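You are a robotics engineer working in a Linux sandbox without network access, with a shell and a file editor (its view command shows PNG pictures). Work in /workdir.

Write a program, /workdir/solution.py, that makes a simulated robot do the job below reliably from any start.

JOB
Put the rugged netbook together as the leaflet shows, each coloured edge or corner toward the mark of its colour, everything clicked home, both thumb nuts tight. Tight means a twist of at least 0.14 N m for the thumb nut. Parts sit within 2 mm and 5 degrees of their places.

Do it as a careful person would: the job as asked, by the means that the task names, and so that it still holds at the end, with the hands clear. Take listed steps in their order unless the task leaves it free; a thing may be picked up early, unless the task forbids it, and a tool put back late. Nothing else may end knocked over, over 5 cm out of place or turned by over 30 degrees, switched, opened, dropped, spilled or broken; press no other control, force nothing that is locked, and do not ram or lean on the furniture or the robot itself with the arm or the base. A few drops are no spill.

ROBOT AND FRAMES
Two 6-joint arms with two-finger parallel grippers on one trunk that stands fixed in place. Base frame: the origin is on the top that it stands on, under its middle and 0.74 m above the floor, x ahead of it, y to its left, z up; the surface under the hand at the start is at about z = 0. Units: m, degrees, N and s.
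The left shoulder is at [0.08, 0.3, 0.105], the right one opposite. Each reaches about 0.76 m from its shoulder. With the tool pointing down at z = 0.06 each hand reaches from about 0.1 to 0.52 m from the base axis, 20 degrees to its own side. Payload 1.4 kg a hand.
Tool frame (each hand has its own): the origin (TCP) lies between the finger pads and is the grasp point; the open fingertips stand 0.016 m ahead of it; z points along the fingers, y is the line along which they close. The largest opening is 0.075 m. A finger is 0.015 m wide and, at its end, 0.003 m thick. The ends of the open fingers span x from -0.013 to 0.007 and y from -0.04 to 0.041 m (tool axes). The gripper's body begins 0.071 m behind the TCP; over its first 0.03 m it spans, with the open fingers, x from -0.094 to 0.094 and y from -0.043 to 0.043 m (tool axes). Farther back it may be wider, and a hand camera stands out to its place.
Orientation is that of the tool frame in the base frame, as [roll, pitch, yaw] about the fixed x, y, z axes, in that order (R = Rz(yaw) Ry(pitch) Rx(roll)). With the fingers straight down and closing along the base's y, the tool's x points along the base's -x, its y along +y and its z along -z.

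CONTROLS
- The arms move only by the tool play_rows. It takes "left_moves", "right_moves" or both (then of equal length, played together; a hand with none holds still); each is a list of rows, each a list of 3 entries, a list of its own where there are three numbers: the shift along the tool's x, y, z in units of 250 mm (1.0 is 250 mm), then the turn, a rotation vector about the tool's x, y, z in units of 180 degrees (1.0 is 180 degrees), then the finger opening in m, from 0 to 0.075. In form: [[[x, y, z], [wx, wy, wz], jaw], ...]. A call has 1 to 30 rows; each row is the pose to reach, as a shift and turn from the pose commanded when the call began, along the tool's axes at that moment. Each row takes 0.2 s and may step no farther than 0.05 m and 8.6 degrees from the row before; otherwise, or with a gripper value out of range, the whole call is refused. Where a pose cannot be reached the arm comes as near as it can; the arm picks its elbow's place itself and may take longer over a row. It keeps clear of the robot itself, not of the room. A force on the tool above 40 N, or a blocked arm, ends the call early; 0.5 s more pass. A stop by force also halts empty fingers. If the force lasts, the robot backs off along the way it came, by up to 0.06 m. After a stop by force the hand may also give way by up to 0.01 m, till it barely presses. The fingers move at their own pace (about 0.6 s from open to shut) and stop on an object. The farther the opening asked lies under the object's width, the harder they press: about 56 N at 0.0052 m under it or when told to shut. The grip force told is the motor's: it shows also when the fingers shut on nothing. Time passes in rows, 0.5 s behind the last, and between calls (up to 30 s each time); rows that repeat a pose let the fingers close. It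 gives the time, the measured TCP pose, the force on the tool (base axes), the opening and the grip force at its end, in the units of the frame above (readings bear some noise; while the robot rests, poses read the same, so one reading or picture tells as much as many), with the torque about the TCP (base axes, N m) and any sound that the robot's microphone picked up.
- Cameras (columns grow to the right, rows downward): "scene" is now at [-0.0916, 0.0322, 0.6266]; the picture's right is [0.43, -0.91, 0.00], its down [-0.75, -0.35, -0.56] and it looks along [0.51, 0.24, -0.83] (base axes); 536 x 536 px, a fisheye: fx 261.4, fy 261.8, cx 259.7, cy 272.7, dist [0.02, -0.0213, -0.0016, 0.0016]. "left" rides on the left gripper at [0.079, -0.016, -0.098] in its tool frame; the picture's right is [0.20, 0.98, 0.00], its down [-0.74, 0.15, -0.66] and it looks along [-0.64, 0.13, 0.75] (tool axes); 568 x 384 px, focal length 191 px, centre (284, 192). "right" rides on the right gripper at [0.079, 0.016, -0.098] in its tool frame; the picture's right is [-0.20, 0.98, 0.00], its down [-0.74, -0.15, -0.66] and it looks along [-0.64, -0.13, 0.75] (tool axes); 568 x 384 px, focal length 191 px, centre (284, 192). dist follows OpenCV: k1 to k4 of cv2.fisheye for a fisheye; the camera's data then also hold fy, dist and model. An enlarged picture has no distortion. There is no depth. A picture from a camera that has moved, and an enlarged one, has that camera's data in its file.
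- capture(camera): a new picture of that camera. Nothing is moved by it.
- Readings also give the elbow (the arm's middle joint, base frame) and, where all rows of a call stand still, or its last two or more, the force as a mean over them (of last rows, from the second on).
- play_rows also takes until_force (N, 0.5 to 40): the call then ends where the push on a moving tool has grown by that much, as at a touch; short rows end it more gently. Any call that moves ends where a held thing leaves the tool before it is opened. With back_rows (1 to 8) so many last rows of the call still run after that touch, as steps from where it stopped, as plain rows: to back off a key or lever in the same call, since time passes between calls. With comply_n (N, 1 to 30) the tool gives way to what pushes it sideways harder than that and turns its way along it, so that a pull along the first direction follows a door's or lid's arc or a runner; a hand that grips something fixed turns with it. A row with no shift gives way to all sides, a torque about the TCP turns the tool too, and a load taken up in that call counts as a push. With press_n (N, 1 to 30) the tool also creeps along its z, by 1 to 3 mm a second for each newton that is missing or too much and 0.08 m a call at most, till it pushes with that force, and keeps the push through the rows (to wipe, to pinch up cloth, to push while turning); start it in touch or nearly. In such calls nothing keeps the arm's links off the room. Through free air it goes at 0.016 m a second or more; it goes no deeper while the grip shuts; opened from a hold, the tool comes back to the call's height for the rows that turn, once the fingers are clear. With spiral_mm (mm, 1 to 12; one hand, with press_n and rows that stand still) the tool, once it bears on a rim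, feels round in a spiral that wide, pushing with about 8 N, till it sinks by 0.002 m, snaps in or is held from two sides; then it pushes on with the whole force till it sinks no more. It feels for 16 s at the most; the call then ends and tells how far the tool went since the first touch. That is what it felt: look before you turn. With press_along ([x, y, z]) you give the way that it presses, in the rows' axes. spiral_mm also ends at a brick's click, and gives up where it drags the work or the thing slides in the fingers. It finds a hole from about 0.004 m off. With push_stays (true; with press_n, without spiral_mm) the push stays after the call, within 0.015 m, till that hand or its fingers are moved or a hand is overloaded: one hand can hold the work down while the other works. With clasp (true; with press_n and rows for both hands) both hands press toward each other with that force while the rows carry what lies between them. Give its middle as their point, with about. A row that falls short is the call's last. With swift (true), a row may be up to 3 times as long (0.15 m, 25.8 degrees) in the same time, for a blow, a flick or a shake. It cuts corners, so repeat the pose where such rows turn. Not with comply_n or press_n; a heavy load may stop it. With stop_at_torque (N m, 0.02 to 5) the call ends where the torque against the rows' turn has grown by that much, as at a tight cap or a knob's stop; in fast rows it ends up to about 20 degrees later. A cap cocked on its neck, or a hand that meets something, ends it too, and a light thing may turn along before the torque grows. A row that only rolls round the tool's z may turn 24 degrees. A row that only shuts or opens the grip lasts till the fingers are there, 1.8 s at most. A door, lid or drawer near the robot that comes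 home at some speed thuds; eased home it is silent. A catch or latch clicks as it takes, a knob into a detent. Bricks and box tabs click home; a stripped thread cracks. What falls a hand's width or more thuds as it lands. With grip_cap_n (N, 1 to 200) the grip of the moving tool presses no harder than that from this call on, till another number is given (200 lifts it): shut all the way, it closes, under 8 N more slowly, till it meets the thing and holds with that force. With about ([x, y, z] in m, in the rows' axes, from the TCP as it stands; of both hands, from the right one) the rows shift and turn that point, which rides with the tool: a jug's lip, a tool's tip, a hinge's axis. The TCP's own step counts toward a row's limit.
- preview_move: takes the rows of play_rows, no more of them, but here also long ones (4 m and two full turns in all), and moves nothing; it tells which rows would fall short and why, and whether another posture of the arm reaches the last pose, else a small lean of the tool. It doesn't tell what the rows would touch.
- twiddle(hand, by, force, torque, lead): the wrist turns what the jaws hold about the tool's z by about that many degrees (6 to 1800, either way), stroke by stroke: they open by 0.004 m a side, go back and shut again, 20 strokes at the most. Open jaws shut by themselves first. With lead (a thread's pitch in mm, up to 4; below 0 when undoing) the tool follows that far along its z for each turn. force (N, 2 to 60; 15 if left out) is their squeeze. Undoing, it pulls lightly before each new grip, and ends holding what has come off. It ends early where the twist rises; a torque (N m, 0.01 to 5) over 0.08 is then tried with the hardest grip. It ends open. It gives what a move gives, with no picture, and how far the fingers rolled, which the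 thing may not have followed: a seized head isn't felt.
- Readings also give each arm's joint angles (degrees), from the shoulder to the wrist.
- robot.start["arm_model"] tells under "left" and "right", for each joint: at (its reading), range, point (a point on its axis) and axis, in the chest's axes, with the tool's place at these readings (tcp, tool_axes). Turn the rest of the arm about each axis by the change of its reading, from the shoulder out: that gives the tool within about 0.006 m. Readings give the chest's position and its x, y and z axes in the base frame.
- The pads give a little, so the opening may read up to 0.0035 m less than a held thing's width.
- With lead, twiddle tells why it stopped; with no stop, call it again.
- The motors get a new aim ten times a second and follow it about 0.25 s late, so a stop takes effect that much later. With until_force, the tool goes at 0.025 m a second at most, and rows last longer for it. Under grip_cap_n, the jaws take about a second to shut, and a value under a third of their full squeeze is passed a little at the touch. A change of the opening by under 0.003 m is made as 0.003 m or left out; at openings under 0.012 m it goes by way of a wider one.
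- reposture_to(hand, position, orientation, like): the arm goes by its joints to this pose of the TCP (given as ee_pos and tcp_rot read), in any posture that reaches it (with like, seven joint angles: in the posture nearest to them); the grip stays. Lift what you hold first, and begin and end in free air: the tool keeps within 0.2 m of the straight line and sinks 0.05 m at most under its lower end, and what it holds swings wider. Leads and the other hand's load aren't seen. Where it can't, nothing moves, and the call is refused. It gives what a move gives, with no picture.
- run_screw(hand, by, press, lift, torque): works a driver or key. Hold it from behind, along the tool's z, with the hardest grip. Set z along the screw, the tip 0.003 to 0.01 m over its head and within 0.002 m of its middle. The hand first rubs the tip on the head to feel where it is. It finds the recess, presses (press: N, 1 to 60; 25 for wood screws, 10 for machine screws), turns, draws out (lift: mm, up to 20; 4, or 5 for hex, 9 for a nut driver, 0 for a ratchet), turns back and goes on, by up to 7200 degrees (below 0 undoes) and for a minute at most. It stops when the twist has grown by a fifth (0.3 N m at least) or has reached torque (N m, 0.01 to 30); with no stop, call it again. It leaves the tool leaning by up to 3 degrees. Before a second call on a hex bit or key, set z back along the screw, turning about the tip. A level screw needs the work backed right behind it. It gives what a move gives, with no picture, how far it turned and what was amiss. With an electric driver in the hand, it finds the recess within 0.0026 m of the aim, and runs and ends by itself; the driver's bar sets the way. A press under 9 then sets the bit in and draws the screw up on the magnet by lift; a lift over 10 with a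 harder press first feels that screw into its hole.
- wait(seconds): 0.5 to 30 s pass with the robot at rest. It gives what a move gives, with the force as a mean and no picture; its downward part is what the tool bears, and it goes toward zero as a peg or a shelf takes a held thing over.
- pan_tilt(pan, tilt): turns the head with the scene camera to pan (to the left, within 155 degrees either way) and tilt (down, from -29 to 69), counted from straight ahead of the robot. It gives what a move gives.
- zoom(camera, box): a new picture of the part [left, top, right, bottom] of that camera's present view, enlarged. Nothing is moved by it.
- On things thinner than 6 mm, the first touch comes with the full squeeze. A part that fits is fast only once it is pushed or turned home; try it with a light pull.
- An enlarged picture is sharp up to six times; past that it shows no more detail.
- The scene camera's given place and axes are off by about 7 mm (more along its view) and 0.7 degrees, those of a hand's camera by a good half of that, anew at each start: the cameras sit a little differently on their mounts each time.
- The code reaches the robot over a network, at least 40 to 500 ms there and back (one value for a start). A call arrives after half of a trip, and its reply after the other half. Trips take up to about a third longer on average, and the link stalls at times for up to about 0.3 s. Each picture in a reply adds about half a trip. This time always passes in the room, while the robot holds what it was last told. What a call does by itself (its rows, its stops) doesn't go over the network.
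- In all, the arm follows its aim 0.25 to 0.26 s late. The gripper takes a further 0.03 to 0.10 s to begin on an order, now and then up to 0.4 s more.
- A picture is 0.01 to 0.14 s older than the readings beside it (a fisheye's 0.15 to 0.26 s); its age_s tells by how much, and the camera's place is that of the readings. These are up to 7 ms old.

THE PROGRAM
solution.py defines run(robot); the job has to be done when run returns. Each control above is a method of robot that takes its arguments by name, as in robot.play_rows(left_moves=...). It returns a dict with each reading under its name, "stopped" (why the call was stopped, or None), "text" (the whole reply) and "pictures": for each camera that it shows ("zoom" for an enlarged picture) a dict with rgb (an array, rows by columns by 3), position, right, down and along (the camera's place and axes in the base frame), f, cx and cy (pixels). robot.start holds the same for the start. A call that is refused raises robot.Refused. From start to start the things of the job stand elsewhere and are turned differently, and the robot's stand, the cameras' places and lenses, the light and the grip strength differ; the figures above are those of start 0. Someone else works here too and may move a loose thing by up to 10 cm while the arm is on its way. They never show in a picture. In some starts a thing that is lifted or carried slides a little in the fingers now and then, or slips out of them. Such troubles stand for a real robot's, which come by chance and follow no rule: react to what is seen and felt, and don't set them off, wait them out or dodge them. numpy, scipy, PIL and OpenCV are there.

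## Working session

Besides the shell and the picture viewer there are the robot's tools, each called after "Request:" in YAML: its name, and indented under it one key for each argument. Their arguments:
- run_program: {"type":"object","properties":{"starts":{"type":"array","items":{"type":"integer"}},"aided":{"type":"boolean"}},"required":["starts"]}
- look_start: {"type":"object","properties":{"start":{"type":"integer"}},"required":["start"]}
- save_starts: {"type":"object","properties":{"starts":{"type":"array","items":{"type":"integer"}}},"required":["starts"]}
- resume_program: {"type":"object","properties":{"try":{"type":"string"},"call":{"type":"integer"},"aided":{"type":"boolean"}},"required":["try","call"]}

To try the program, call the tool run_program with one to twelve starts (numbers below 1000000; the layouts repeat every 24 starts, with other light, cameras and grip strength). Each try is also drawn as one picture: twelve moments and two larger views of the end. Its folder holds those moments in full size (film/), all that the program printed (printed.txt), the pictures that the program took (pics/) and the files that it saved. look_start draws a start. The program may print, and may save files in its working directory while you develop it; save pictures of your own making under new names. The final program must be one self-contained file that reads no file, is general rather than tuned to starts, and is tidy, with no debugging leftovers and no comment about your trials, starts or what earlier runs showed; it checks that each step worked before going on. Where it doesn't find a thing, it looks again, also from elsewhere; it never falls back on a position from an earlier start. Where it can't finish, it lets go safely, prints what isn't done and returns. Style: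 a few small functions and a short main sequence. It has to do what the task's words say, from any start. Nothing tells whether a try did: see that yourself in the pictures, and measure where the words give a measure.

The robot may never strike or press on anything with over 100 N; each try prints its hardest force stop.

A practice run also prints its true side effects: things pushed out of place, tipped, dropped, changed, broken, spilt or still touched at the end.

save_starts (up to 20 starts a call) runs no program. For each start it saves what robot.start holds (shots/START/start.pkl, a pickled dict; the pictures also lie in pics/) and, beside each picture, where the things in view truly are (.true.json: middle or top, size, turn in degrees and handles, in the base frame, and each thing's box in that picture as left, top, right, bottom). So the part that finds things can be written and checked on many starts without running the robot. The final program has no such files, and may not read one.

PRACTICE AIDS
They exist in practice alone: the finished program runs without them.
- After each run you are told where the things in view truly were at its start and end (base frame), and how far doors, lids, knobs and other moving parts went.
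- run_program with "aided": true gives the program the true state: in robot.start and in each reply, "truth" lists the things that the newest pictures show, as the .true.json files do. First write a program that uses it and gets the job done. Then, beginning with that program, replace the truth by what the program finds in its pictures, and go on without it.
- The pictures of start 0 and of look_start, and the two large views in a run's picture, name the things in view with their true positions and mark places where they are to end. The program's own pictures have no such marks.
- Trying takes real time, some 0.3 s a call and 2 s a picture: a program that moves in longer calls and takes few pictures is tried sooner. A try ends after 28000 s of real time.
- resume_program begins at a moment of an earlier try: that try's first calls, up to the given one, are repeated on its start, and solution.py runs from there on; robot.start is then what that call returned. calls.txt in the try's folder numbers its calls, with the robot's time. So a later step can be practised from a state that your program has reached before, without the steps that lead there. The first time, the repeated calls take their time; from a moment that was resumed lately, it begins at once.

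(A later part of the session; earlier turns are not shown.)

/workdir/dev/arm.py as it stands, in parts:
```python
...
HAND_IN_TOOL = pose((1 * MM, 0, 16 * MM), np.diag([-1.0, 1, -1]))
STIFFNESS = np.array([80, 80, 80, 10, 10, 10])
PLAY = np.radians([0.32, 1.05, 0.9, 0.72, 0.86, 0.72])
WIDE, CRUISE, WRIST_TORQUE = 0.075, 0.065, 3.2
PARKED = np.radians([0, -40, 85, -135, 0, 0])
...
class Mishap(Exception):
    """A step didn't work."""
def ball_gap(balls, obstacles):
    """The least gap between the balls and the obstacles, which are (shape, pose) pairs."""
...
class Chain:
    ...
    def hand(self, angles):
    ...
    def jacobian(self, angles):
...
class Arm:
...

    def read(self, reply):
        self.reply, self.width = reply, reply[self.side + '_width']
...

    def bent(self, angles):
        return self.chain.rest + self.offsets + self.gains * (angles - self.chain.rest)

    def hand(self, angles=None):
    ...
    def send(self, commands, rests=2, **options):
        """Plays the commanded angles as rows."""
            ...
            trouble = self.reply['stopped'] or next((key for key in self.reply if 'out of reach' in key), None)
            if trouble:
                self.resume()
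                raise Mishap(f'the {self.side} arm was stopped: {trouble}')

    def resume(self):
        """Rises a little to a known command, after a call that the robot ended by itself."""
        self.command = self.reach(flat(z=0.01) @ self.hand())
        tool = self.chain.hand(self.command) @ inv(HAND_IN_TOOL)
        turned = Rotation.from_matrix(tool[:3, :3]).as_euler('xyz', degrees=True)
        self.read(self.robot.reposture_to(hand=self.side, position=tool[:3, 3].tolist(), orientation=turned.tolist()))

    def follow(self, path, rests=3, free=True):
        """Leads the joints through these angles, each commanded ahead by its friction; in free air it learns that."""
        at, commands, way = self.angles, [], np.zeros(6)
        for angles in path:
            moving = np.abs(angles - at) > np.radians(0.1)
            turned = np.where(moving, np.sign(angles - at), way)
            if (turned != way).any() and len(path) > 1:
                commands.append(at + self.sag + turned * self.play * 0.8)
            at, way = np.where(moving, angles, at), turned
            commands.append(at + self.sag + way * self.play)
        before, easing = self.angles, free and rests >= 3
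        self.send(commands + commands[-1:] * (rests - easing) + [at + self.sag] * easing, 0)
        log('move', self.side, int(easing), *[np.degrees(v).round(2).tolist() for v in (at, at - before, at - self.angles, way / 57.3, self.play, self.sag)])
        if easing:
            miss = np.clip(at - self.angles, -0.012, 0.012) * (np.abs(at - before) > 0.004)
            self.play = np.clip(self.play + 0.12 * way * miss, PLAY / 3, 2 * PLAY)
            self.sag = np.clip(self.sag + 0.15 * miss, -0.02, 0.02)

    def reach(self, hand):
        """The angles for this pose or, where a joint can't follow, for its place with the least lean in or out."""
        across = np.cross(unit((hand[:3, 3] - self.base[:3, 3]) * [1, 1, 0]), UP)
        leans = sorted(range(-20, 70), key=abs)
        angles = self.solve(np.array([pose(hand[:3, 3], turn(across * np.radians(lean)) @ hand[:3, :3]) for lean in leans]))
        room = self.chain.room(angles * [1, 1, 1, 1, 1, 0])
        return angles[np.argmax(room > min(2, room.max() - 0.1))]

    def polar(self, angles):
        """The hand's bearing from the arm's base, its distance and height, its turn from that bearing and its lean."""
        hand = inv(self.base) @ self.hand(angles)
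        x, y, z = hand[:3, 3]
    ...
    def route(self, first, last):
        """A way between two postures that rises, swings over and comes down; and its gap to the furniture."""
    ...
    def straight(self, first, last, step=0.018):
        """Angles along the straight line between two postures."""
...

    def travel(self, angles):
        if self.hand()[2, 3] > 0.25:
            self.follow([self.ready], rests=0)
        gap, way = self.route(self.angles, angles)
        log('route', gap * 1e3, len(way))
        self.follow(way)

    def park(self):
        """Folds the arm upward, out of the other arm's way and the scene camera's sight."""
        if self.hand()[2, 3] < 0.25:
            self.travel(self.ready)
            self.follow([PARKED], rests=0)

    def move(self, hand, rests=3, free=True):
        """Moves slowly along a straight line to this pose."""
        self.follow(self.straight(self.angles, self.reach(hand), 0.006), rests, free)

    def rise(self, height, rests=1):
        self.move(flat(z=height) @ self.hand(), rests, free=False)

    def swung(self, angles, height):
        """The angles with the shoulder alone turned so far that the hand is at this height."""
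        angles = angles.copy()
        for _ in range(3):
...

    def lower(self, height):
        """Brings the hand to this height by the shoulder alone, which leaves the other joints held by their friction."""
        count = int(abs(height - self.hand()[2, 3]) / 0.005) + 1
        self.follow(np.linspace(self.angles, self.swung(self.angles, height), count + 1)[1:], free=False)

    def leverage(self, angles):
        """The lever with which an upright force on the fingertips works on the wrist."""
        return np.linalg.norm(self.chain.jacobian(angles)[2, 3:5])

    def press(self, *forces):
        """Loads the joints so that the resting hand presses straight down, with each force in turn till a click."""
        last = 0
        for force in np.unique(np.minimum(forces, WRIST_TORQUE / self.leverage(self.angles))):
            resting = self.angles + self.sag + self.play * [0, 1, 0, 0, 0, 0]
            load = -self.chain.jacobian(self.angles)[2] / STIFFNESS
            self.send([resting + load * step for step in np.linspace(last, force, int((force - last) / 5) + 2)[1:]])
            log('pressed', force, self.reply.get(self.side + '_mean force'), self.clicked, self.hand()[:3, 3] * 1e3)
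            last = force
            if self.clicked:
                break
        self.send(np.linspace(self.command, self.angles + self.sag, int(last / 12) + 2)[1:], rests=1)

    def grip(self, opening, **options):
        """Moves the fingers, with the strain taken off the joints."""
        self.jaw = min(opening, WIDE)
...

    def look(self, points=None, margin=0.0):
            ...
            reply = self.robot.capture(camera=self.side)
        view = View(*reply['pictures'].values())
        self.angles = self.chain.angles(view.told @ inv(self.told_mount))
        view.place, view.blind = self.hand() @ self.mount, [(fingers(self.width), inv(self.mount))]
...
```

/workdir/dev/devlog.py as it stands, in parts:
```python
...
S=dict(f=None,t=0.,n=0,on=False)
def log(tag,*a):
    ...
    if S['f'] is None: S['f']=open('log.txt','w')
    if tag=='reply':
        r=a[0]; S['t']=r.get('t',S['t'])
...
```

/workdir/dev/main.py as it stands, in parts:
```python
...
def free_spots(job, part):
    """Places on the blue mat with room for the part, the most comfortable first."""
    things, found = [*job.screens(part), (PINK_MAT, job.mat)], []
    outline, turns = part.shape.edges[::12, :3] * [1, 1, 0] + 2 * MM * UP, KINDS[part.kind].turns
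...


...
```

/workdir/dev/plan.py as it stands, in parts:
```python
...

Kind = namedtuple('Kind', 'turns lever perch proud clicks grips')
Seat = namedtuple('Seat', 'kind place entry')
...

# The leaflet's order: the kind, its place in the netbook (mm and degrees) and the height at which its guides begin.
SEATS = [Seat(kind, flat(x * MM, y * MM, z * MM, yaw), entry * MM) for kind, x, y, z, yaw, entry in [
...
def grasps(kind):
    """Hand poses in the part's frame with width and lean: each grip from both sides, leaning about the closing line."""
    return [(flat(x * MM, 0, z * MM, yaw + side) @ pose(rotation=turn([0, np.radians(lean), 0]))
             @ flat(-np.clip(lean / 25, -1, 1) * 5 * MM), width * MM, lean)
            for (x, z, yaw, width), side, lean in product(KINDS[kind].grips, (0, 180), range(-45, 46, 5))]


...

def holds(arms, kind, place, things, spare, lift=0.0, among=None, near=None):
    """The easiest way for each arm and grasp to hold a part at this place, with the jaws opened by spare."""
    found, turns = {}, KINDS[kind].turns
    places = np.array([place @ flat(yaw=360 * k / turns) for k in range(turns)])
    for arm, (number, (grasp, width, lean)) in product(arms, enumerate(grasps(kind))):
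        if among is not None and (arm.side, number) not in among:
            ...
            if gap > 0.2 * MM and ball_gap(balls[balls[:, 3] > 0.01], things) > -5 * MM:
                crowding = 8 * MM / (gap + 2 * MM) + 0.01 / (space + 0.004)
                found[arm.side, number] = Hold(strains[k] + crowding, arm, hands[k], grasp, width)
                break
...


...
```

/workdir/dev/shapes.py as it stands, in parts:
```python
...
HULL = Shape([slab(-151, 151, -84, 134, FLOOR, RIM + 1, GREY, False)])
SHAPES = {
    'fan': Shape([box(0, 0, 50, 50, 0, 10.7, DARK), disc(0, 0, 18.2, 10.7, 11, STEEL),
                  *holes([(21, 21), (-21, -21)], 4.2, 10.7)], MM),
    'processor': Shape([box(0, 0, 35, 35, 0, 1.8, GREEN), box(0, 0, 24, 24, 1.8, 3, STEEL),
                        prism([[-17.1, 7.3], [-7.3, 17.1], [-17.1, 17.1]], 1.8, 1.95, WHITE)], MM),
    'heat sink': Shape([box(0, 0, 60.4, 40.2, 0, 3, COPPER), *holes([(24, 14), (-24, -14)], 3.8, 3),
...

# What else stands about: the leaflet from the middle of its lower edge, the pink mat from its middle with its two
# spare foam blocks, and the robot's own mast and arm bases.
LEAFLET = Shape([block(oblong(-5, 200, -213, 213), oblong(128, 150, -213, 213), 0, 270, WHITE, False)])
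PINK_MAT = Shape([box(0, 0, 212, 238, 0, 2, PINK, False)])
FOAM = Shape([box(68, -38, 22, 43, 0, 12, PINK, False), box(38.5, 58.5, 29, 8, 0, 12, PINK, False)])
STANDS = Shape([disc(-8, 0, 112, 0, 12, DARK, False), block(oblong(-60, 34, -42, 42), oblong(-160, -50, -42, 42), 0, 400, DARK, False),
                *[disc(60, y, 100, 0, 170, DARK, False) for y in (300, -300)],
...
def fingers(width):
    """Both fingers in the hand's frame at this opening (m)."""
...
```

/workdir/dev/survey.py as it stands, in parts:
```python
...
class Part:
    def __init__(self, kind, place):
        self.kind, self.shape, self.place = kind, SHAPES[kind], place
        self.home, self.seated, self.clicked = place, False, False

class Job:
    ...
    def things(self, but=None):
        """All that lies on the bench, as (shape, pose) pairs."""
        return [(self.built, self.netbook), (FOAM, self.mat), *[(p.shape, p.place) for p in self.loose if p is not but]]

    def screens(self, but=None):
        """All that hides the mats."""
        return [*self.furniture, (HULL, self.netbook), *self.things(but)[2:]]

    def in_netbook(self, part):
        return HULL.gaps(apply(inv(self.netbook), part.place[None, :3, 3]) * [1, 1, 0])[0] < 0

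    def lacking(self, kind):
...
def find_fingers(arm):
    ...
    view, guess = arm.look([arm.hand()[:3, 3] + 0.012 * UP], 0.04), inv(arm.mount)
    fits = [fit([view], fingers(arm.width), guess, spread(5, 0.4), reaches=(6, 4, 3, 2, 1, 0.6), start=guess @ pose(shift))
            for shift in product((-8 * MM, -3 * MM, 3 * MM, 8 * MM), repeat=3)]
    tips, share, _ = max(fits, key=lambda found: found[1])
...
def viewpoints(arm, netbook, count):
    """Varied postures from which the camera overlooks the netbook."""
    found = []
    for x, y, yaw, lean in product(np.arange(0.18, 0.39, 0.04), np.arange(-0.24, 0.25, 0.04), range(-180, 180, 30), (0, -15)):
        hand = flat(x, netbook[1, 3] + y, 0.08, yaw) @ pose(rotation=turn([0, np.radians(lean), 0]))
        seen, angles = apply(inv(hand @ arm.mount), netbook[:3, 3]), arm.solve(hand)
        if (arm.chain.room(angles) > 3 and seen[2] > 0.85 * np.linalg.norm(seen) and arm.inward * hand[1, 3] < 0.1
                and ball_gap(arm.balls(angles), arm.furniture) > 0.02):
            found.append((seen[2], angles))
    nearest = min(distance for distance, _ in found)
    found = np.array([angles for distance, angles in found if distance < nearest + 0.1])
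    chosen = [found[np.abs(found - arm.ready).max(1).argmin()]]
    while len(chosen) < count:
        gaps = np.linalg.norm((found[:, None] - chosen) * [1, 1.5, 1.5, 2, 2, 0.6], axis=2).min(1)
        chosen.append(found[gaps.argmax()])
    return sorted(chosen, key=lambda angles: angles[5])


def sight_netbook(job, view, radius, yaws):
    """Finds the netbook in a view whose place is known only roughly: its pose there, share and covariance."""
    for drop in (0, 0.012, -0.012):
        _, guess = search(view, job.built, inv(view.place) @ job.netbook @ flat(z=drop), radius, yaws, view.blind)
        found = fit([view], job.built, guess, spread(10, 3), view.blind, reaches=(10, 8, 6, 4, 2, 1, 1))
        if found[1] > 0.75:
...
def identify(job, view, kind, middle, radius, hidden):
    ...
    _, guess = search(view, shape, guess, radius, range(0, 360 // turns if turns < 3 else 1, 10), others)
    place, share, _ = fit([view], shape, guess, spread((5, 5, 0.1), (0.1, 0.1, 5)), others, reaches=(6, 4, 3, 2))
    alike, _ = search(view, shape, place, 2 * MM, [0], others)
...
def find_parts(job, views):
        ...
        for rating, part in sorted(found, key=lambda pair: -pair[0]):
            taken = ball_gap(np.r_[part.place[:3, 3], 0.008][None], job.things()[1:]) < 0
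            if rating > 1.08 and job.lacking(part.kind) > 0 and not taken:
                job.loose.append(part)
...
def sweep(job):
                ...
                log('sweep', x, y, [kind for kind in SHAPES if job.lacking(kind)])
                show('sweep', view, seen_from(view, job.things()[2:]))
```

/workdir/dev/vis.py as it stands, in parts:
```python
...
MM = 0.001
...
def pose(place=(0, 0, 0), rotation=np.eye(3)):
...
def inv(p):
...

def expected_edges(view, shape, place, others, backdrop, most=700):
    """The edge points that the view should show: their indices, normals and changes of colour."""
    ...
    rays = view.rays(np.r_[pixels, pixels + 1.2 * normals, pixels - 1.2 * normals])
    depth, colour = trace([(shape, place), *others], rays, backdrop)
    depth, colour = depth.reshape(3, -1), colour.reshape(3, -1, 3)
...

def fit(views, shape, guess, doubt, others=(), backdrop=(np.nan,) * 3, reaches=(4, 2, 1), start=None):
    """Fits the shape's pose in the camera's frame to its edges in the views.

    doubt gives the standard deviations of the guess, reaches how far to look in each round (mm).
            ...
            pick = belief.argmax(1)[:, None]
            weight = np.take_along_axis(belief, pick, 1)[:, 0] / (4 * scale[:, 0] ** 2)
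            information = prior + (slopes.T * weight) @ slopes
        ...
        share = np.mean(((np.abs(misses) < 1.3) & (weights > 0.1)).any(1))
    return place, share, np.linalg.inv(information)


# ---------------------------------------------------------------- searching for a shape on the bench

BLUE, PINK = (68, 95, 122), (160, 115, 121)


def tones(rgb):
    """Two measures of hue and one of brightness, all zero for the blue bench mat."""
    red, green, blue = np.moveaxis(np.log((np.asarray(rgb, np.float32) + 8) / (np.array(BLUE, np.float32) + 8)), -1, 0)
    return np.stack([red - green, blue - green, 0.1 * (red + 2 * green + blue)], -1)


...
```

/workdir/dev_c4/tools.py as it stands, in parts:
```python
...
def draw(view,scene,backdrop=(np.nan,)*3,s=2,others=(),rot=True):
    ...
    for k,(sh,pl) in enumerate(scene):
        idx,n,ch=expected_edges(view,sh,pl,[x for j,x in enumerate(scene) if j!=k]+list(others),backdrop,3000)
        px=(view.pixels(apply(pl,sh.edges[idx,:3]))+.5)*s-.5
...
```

```bash
cd /workdir/dev; mkdir -p ../backup/c7; cp vis.py shapes.py arm.py plan.py survey.py work.py main.py ../backup/c7/
python - <<'E'
import re
def sub(f,a,b,n=1):
    s=open(f).read(); assert s.count(a)>=1,(f,a); assert n==0 or s.count(a)==n,(f,a,s.count(a)); open(f,'w').write(s.replace(a,b))
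# ---- vis
sub('vis.py','''def fit(views, shape, guess, doubt, others=(), backdrop=(np.nan,) * 3, reaches=(4, 2, 1), start=None):
    """Fits the shape's pose in the camera's frame to its edges in the views.
''','''def fit(view, shape, guess, doubt, others, reaches, start=None):
    """Fits the shape's pose in the camera's frame to its edges in the view.
''')
sub('vis.py','''        found = []
        for view in views:
            index, normals, change = expected_edges(view, shape, place, others, backdrop)
            if len(index) < 5:
                continue
            points = shape.edges[index, :3]
            seen = apply(place, points)
            span = max(2, int(round(reach * MM * view.f / np.median(seen[:, 2]))))
            offsets, weights = edge_candidates(view, view.pixels(seen), normals, change, span)
            found.append((edge_slopes(view, place, points, normals), offsets, weights, np.full(len(index), span)))
        if not found:
            return place, 0.0, np.diag(doubt ** 2)
        slopes, offsets, weights, spans = map(np.concatenate, zip(*found))
        step, back = np.zeros(6), between(place, guess)
        for width in np.geomspace(0.6, 0.15, 8):
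            misses = offsets - (slopes @ step)[:, None]
            scale = np.maximum(width * spans, 0.8)[:, None]
            belief''','''        index, normals, change = expected_edges(view, shape, place, others)
        if len(index) < 12:
            return place, 0.0, np.diag(doubt ** 2)
        points = shape.edges[index, :3]
        seen, slopes = apply(place, points), edge_slopes(view, place, points, normals)
        span = max(2, int(round(reach * MM * view.f / np.median(seen[:, 2]))))
        offsets, weights = edge_candidates(view, view.pixels(seen), normals, change, span)
        step, back = np.zeros(6), between(place, guess)
        for scale in np.maximum(np.geomspace(0.6, 0.15, 8) * span, 0.8):
            misses = offsets - (slopes @ step)[:, None]
            belief''')
sub('vis.py','(4 * scale[:, 0] ** 2)','(4 * scale ** 2)')
sub('vis.py','''    return place, share, np.linalg.inv(information)
''','''    return place, share, np.linalg.inv(information)


def best_fit(view, shape, guess, doubt, others, reaches, tries, enough=0.85):
    """Fits from the guess and then, till enough edges are found, from other poses within the doubt."""
    steps, fits = np.random.default_rng(0).uniform(-1.5, 1.5, (tries, 6)) * doubt, []
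    for step in [np.zeros(6), *steps]:
        found = fit(view, shape, guess, doubt, others, reaches, nudge(guess, step))
        fits.append((found[1] - 0.02 * np.linalg.norm(between(guess, found[0]) / doubt), found))
        if found[1] > enough:
            break
    return max(fits, key=lambda pair: pair[0])[1]
''')
sub('vis.py','def expected_edges(view, shape, place, others, backdrop, most=700):','def expected_edges(view, shape, place, others, most=700):')
sub('vis.py','trace([(shape, place), *others], rays, backdrop)','trace([(shape, place), *others], rays, (np.nan,) * 3)')
sub('tools.py','+list(others),backdrop,3000)','+list(others),3000)')
# ---- shapes
sub('shapes.py','''FOAM = Shape([box(68, -38, 22, 43, 0, 12, PINK, False), box(38.5, 58.5, 29, 8, 0, 12, PINK, False)])
''','')
sub('shapes.py','''# What else stands about: the leaflet from the middle of its lower edge, the pink mat from its middle with its two
# spare foam blocks, and the robot's own mast and arm bases.''','''# What else stands about: the leaflet from the middle of its lower edge, the pink mat from its middle, and the robot's
# own mast and arm bases.''')
# ---- arm
s=open('arm.py').read()
a=s.index('    def read(self, reply):'); b=s.index('    def bent(self')
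s=s[:a]+'''    def listen(self, reply):
        heard = str(reply.get('heard'))
        self.clicked = 'snap' in heard or self.clicked and 'pop' not in heard

    def read(self, reply):
        self.reply, self.width = reply, reply[self.side + '_width']
        log('reply', reply)
        self.listen(reply)
        rotation = Rotation.from_euler('xyz', reply[self.side + '_tcp_rot'], degrees=True).as_matrix()
        self.angles = self.chain.angles(pose(reply[self.side + '_ee_pos'], rotation) @ HAND_IN_TOOL)

'''+s[b:]
a=s.index('            if trouble:\n'); b=s.index('    def reach(self')
s=s[:a]+'''            if trouble:
                self.restart(self.reach(flat(z=0.01) @ self.hand()))
                raise Mishap(f'the {self.side} arm was stopped: {trouble}')

    def restart(self, angles):
        """Goes to these angles by an absolute command, since a stop of either arm leaves the last one unknown."""
        tool = self.chain.hand(angles) @ inv(HAND_IN_TOOL)
        turned = Rotation.from_matrix(tool[:3, :3]).as_euler('xyz', degrees=True)
        self.read(self.robot.reposture_to(hand=self.side, position=tool[:3, 3].tolist(), orientation=turned.tolist()))
        self.command = angles

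    def friction(self, angles):
        """How far each joint trails its command; at the shoulder that grows with the arm's outreach."""
        return self.play * [1, np.clip(-self.chain.jacobian(angles)[2, 1] / 0.33, 0.5, 1.5), 1, 1, 1, 1]

    def bear(self, angles):
        """Allows for the weight of the held part at this posture."""
        self.sag = self.chain.jacobian(angles)[2] * (self.held.weight if self.held else 0) / STIFFNESS

    def follow(self, path, rests=3, ease=False):
        """Leads the joints through these angles, each commanded ahead by its friction; returns the ways they last went.

        With ease, the last row takes that lead off again.
        """
        at, commands, way = self.angles, [], np.zeros(6)
        for angles in path:
            moving, lead = np.abs(angles - at) > np.radians(0.1), self.friction(angles)
            turned = np.where(moving, np.sign(angles - at), way)
            if (turned != way).any() and len(path) > 1:
                commands.append(at + self.sag + turned * lead * 0.8)
            at, way = np.where(moving, angles, at), turned
            commands.append(at + self.sag + way * lead)
        before = self.angles
        self.send(commands + commands[-1:] * (rests - ease) + [at + self.sag] * ease, 0)
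        log('move', self.side, int(ease), *[np.degrees(v).round(2).tolist() for v in (at, at - before, at - self.angles, way / 57.3, self.play, self.sag)])
        return way

    def adjust(self, path):
        """Makes a short move in free air, and learns from how far the joints miss its end."""
        moved = np.abs(path[-1] - self.angles) > 0.004
        way = self.follow(path, ease=True)
        miss = np.clip(path[-1] - self.angles, -0.02, 0.02) * moved
        small = np.clip(miss, -0.005, 0.005)
        self.play = np.clip(self.play + 0.15 * way * small, 0.6 * PLAY, 1.5 * PLAY)
        self.sag = np.clip(self.sag + 0.6 * miss - 0.45 * small, -0.025, 0.025)

'''+s[b:]
a=s.index('    def travel(self'); b=s.index('    def swung(self')
s=s[:a]+'''    def travel(self, angles):
        if self.hand()[2, 3] > 0.25:
            self.restart(self.ready)
        gap, way = self.route(self.angles, angles)
        log('route', gap * 1e3, len(way))
        self.bear(angles)
        self.follow(way, ease=True)

    def park(self):
        """Folds the arm upward, out of the other arm's way and the scene camera's sight."""
        if self.hand()[2, 3] < 0.25:
            self.travel(self.ready)
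            self.follow([PARKED], rests=0)

    def line(self, hand):
        """Angles for a slow move along a straight line to this pose."""
        return self.straight(self.angles, self.reach(hand), 0.006)

    def rise(self, height, rests=1):
        self.bear(self.angles)
        self.follow(self.line(flat(z=height) @ self.hand()), rests)

'''+s[b:]
a=s.index('    def lower(self'); b=s.index('    def grip(self')
s=s[:a]+'''    def lower(self, height):
        """Brings the hand to this height by the shoulder alone, which leaves the other joints held by their friction."""
        count = int(abs(height - self.hand()[2, 3]) / 0.005) + 1
        self.follow(np.linspace(self.angles, self.swung(self.angles, height), count + 1)[1:])

    def strength(self, angles):
        """How hard the hand can press down in this posture before the wrist or the whole arm gives too far."""
        levers = self.chain.jacobian(angles)[2]
        return min(WRIST_TORQUE / np.linalg.norm(levers[3:5]), MOST_GIVE / (levers ** 2 / STIFFNESS).sum())

    def press(self, *forces):
        """Loads the joints so that the resting hand presses straight down, with each force in turn till a click."""
        last = 0
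        for force in np.unique(np.minimum(forces, self.strength(self.angles))):
            resting = self.angles + self.sag + self.friction(self.angles) * [0, 1, 0, 0, 0, 0]
            load = -self.chain.jacobian(self.angles)[2] / STIFFNESS
            self.send([resting + load * step for step in np.linspace(last, force, int((force - last) / 5) + 2)[1:]])
            log('pressed', force, self.reply.get(self.side + '_mean force'), self.clicked, self.hand()[:3, 3] * 1e3)
            last = force
            if self.clicked:
                break
        self.send(np.linspace(self.command, self.angles + self.sag, int(last / 12) + 2)[1:], rests=1)

'''+s[b:]
s=s.replace("WIDE, CRUISE, WRIST_TORQUE = 0.075, 0.065, 3.2","WIDE, CRUISE, WRIST_TORQUE, MOST_GIVE = 0.075, 0.065, 3.2, 0.15")
s=s.replace("""        view = View(*reply['pictures'].values())
""","""        self.listen(reply)
        log('truth', reply)
        view = View(*reply['pictures'].values())
""")
open('arm.py','w').write(s)
# ---- plan
s=open('plan.py').read()
a=s.index("Kind = namedtuple"); b=s.index("# The leaflet's order")
s=s[:a]+'''Kind = namedtuple('Kind', 'turns lever perch weight proud push grips')
Seat = namedtuple('Seat', 'kind place entry')
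Hold = namedtuple('Hold', 'strain arm hand grasp width')

# For each kind of part: how many turns leave it looking the same; how far out its guides lie and how high it is laid
# out (mm); its weight (N); how far above its seat it comes to rest (mm); whether it is pushed home while held or when
# free; and its grips as the place of the fingertips, the turn of the closing line from the part's y, and the width.
KINDS = {
    'fan': Kind(2, 30, 0, 0, 0, None, [(0, 0, 2.5, 0, 50), (0, 0, 2.5, 90, 50)]),
    'processor': Kind(1, 18, 12, 0, 0, None, [(0, 0, -1, 0, 35), (0, 0, -1, 90, 35)]),
    'heat sink': Kind(1, 28, 3, 1, 0, None, [(-6, 0, 0, 0, 40.2), (10, 0, 0, 0, 40.2), (0, -8, 0, 90, 60.4)]),
    'clip': Kind(2, 28, 12, 0, 2, 'held', [(0, 0, -0.5, 90, 65.8), (0, 0, 0, 0, 10.8)]),
    'coin cell': Kind(24, 0, 12, 0, 2, 'free', [(0, 0, 0.6, 0, 20)]),
    'wireless card': Kind(1, 15, 12, 0, 2, 'free', [(0, 0, -1.2, 0, 26.9), (0, 0, -1.2, 90, 30)]),
    'memory': Kind(1, 34, 12, 0, 2, 'free', [(0, 0, -1.2, 0, 29.9), (0, 0, -1.2, 90, 67.8)]),
    'speaker': Kind(2, 24, 0, 0, 0, None, [(0, 0, 3.5, 0, 15.8), (0, 0, 3.5, 90, 56)]),
    'inlet': Kind(1, 8, 0, 0, 0, 'held', [(0, -3, 7.5, 90, 13.8)]),
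    'disk': Kind(1, 39, 0, 0.5, 0, None, [(0, 0, 2, 90, 54)]),
    'cover': Kind(1, 70, 0, 1.2, 0, None, [(0, 0, 4, 0, 13)]),
    'nut': Kind(24, 0, 0, 0, 4, None, [(0, 0, 2.5, 0, 19.6)]),
    'battery': Kind(1, 60, 0, 3, 7.5, 'held', [(0, 0, 16, 0, 47.4)]),
    'foot': Kind(24, 0, 0, 0, 0.5, 'free', [(0, 0, 3.5, 0, 18)]),
    'fingertips': Kind(24, 0, 0, 0, 0, 'held', [(0, 0, 0, 0, 0)]),
}

'''+s[b:]
s=s.replace("flat(x * MM, 0, z * MM, yaw + side)","flat(x * MM, y * MM, z * MM, yaw + side)").replace("for (x, z, yaw, width), side","for (x, y, z, yaw, width), side")
s=s.replace('''def holds(arms, kind, place, things, spare, lift=0.0, among=None, near=None):
    """The easiest way for each arm and grasp to hold a part at this place, with the jaws opened by spare."""''','''def holds(arms, kind, place, things, spare, lift=0.0, among=None, near=None):
    """The easiest way for each arm and grasp to hold a part at this place, with the jaws opened by spare.

    With a lift the place is a seat, over which the fingers may stay that much higher.
    """''')
s=s.replace('''                crowding = 8 * MM / (gap + 2 * MM) + 0.01 / (space + 0.004)
                found[arm.side, number] = Hold(strains[k] + crowding, arm''','''                crowding = 12 * MM / (gap + 2 * MM) + 0.01 / (space + 0.004)
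                weakness = max(34 - arm.strength(angles[k]), 0) / 3 * (lift > 0 and KINDS[kind].push == 'held')
                found[arm.side, number] = Hold(strains[k] + crowding + weakness, arm''')
open('plan.py','w').write(s)
# ---- survey
sub('survey.py','''        self.kind, self.shape, self.place = kind, SHAPES[kind], place
        self.home, self.seated, self.clicked = place, False, False''','''        self.kind, self.shape, self.weight = kind, SHAPES[kind], KINDS[kind].weight
        self.place, self.home, self.seated = place, place, False''')
sub('survey.py','(FOAM, self.mat), *[(p.shape','*[(p.shape')
sub('survey.py','''    def screens(self, but=None):
        """All that hides the mats."""
        return [*self.furniture, (HULL, self.netbook), *self.things(but)[2:]]
''','''    def screens(self, but=None):
        """All that hides the mats, except the parts of one kind."""
        return [*self.furniture, (HULL, self.netbook), *[(p.shape, p.place) for p in self.loose if p.kind != but]]

    def clicked(self):
        return any(arm.clicked for arm in self.arms)
''')
sub('survey.py','''    fits = [fit([view], fingers(arm.width), guess, spread(5, 0.4), reaches=(6, 4, 3, 2, 1, 0.6), start=guess @ pose(shift))
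''','''    fits = [fit(view, fingers(arm.width), guess, spread(5, 0.4), [], (6, 4, 3, 2, 1, 0.6), guess @ pose(shift))
''')
sub('survey.py','fit([view], job.built, guess, spread(10, 3), view.blind, reaches=(10, 8, 6, 4, 2, 1, 1))','fit(view, job.built, guess, spread(10, 3), view.blind, (10, 8, 6, 4, 2, 1, 1))')
sub('survey.py','fit([view], shape, guess, spread((5, 5, 0.1), (0.1, 0.1, 5)), others, reaches=(6, 4, 3, 2))','fit(view, shape, guess, spread((5, 5, 0.1), (0.1, 0.1, 5)), others, (6, 4, 3, 2))')
sub('survey.py','''            taken = ball_gap(np.r_[part.place[:3, 3], 0.008][None], job.things()[1:]) < 0
''','''            taken = any(ball_gap(np.r_[part.place[:3, 3], 0.02 if other.kind == part.kind else 0.008][None],
                                 [(other.shape, other.place)]) < 0 for other in job.loose)
''')
sub('survey.py','job.things()[2:]','job.things()[1:]')
sub('main.py','job.screens(part), (PINK_MAT','job.screens(), (PINK_MAT')
E
cat >> devlog.py <<'E'
E
python - <<'E'
s=open('/workdir/dev/devlog.py').read()
s=s.replace("""    if tag=='reply':""","""    if tag=='truth':
        S['truth']=a[0].get('truth'); return
    if tag=='TRUE':
        T=S.get('truth')
        if not T: return
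        import truth as tr
        from vis import between
        T=T['things'] if isinstance(T,dict) else T
        if not S.get('shown'): S['shown']=1; print('TRUTH',T,file=S['f'],flush=True)
        kind,place=a; c=[t for t in T if tr.NAMES.get(t['name'])==kind]
        if c:
            t=min(c,key=lambda t:np.linalg.norm(np.array(t['centre'])-place[:3,3]))
            print('%.0f'%S['t'],'TRUE',kind,(np.array(t['centre'])*1e3).round(1),t['yaw'],'tilt',t['tilt'],t['foot_top_z'],'mine',(place[:3,3]*1e3).round(1),file=S['f'],flush=True)
        return
    if tag=='reply':""")
open('/workdir/dev/devlog.py','w').write(s)
E
```

```text
(no output)
```

```bash
cd /workdir; ls; ls dev; wc -l dev/*.py
```

```text
backup
dev
dev_c4
pics
runs
shots
solution.py
start0
tmp
__pycache__
an008.py
an009a.py
an009b.py
an009c.py
an010.py
an010b.py
an012.py
an012b.py
an015.py
an016.py
an021.py
an021b.py
an021c.py
an_k.py
arm.py
bot0.py
calib.py
devlog.py
exp1.py
exp2.py
exp3.py
exp4.py
exp5.py
exp6.py
exp7.py
fing0.py
fing1.py
fing2.py
fing3.py
fit_chassis.py
fit_chassis2.py
fit_chassis3.py
fit_chassis4.py
fit_cover.py
fit_parts.py
fit_parts2.py
fit_parts3.py
gather1.py
kin.py
lg.sh
main.py
mont.py
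off.py
plan.py
raw.py
sfm.py
shapes.py
shapes_old.py
stitch.py
survey.py
t_bat.py
t_chain.py
t_fing.py
t_mat.py
t_mos.py
t_net.py
t_ov.py
t_plan.py
t_sink.py
t_survey.py
t_top.py
t_trav.py
texts.txt
tools.py
truth.py
vis.py
work.py
work_old.py
    27 dev/an008.py
    23 dev/an009a.py
    37 dev/an009b.py
    19 dev/an009c.py
    22 dev/an010.py
    10 dev/an010b.py
    32 dev/an012.py
    18 dev/an012b.py
    15 dev/an015.py
     7 dev/an016.py
    28 dev/an021.py
    20 dev/an021b.py
    12 dev/an021c.py
    13 dev/an_k.py
   314 dev/arm.py
    47 dev/bot0.py
    60 dev/calib.py
    35 dev/devlog.py
    34 dev/exp1.py
    53 dev/exp2.py
    56 dev/exp3.py
    19 dev/exp4.py
    79 dev/exp5.py
    22 dev/exp6.py
    22 dev/exp7.py
    22 dev/fing0.py
    29 dev/fing1.py
    23 dev/fing2.py
    24 dev/fing3.py
    27 dev/fit_chassis.py
    26 dev/fit_chassis2.py
    31 dev/fit_chassis3.py
    21 dev/fit_chassis4.py
    21 dev/fit_cover.py
    30 dev/fit_parts.py
    34 dev/fit_parts2.py
    28 dev/fit_parts3.py
    39 dev/gather1.py
    33 dev/kin.py
   137 dev/main.py
    18 dev/mont.py
    26 dev/off.py
   105 dev/plan.py
    13 dev/raw.py
    44 dev/sfm.py
   103 dev/shapes.py
    75 dev/shapes_old.py
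    20 dev/stitch.py
   268 dev/survey.py
    18 dev/t_bat.py
    13 dev/t_chain.py
    14 dev/t_fing.py
    13 dev/t_mat.py
    18 dev/t_mos.py
    14 dev/t_net.py
    11 dev/t_ov.py
    18 dev/t_plan.py
    15 dev/t_sink.py
    29 dev/t_survey.py
    14 dev/t_top.py
    16 dev/t_trav.py
    63 dev/tools.py
    17 dev/truth.py
   336 dev/vis.py
   336 dev/work.py
   235 dev/work_old.py
  3401 total
```

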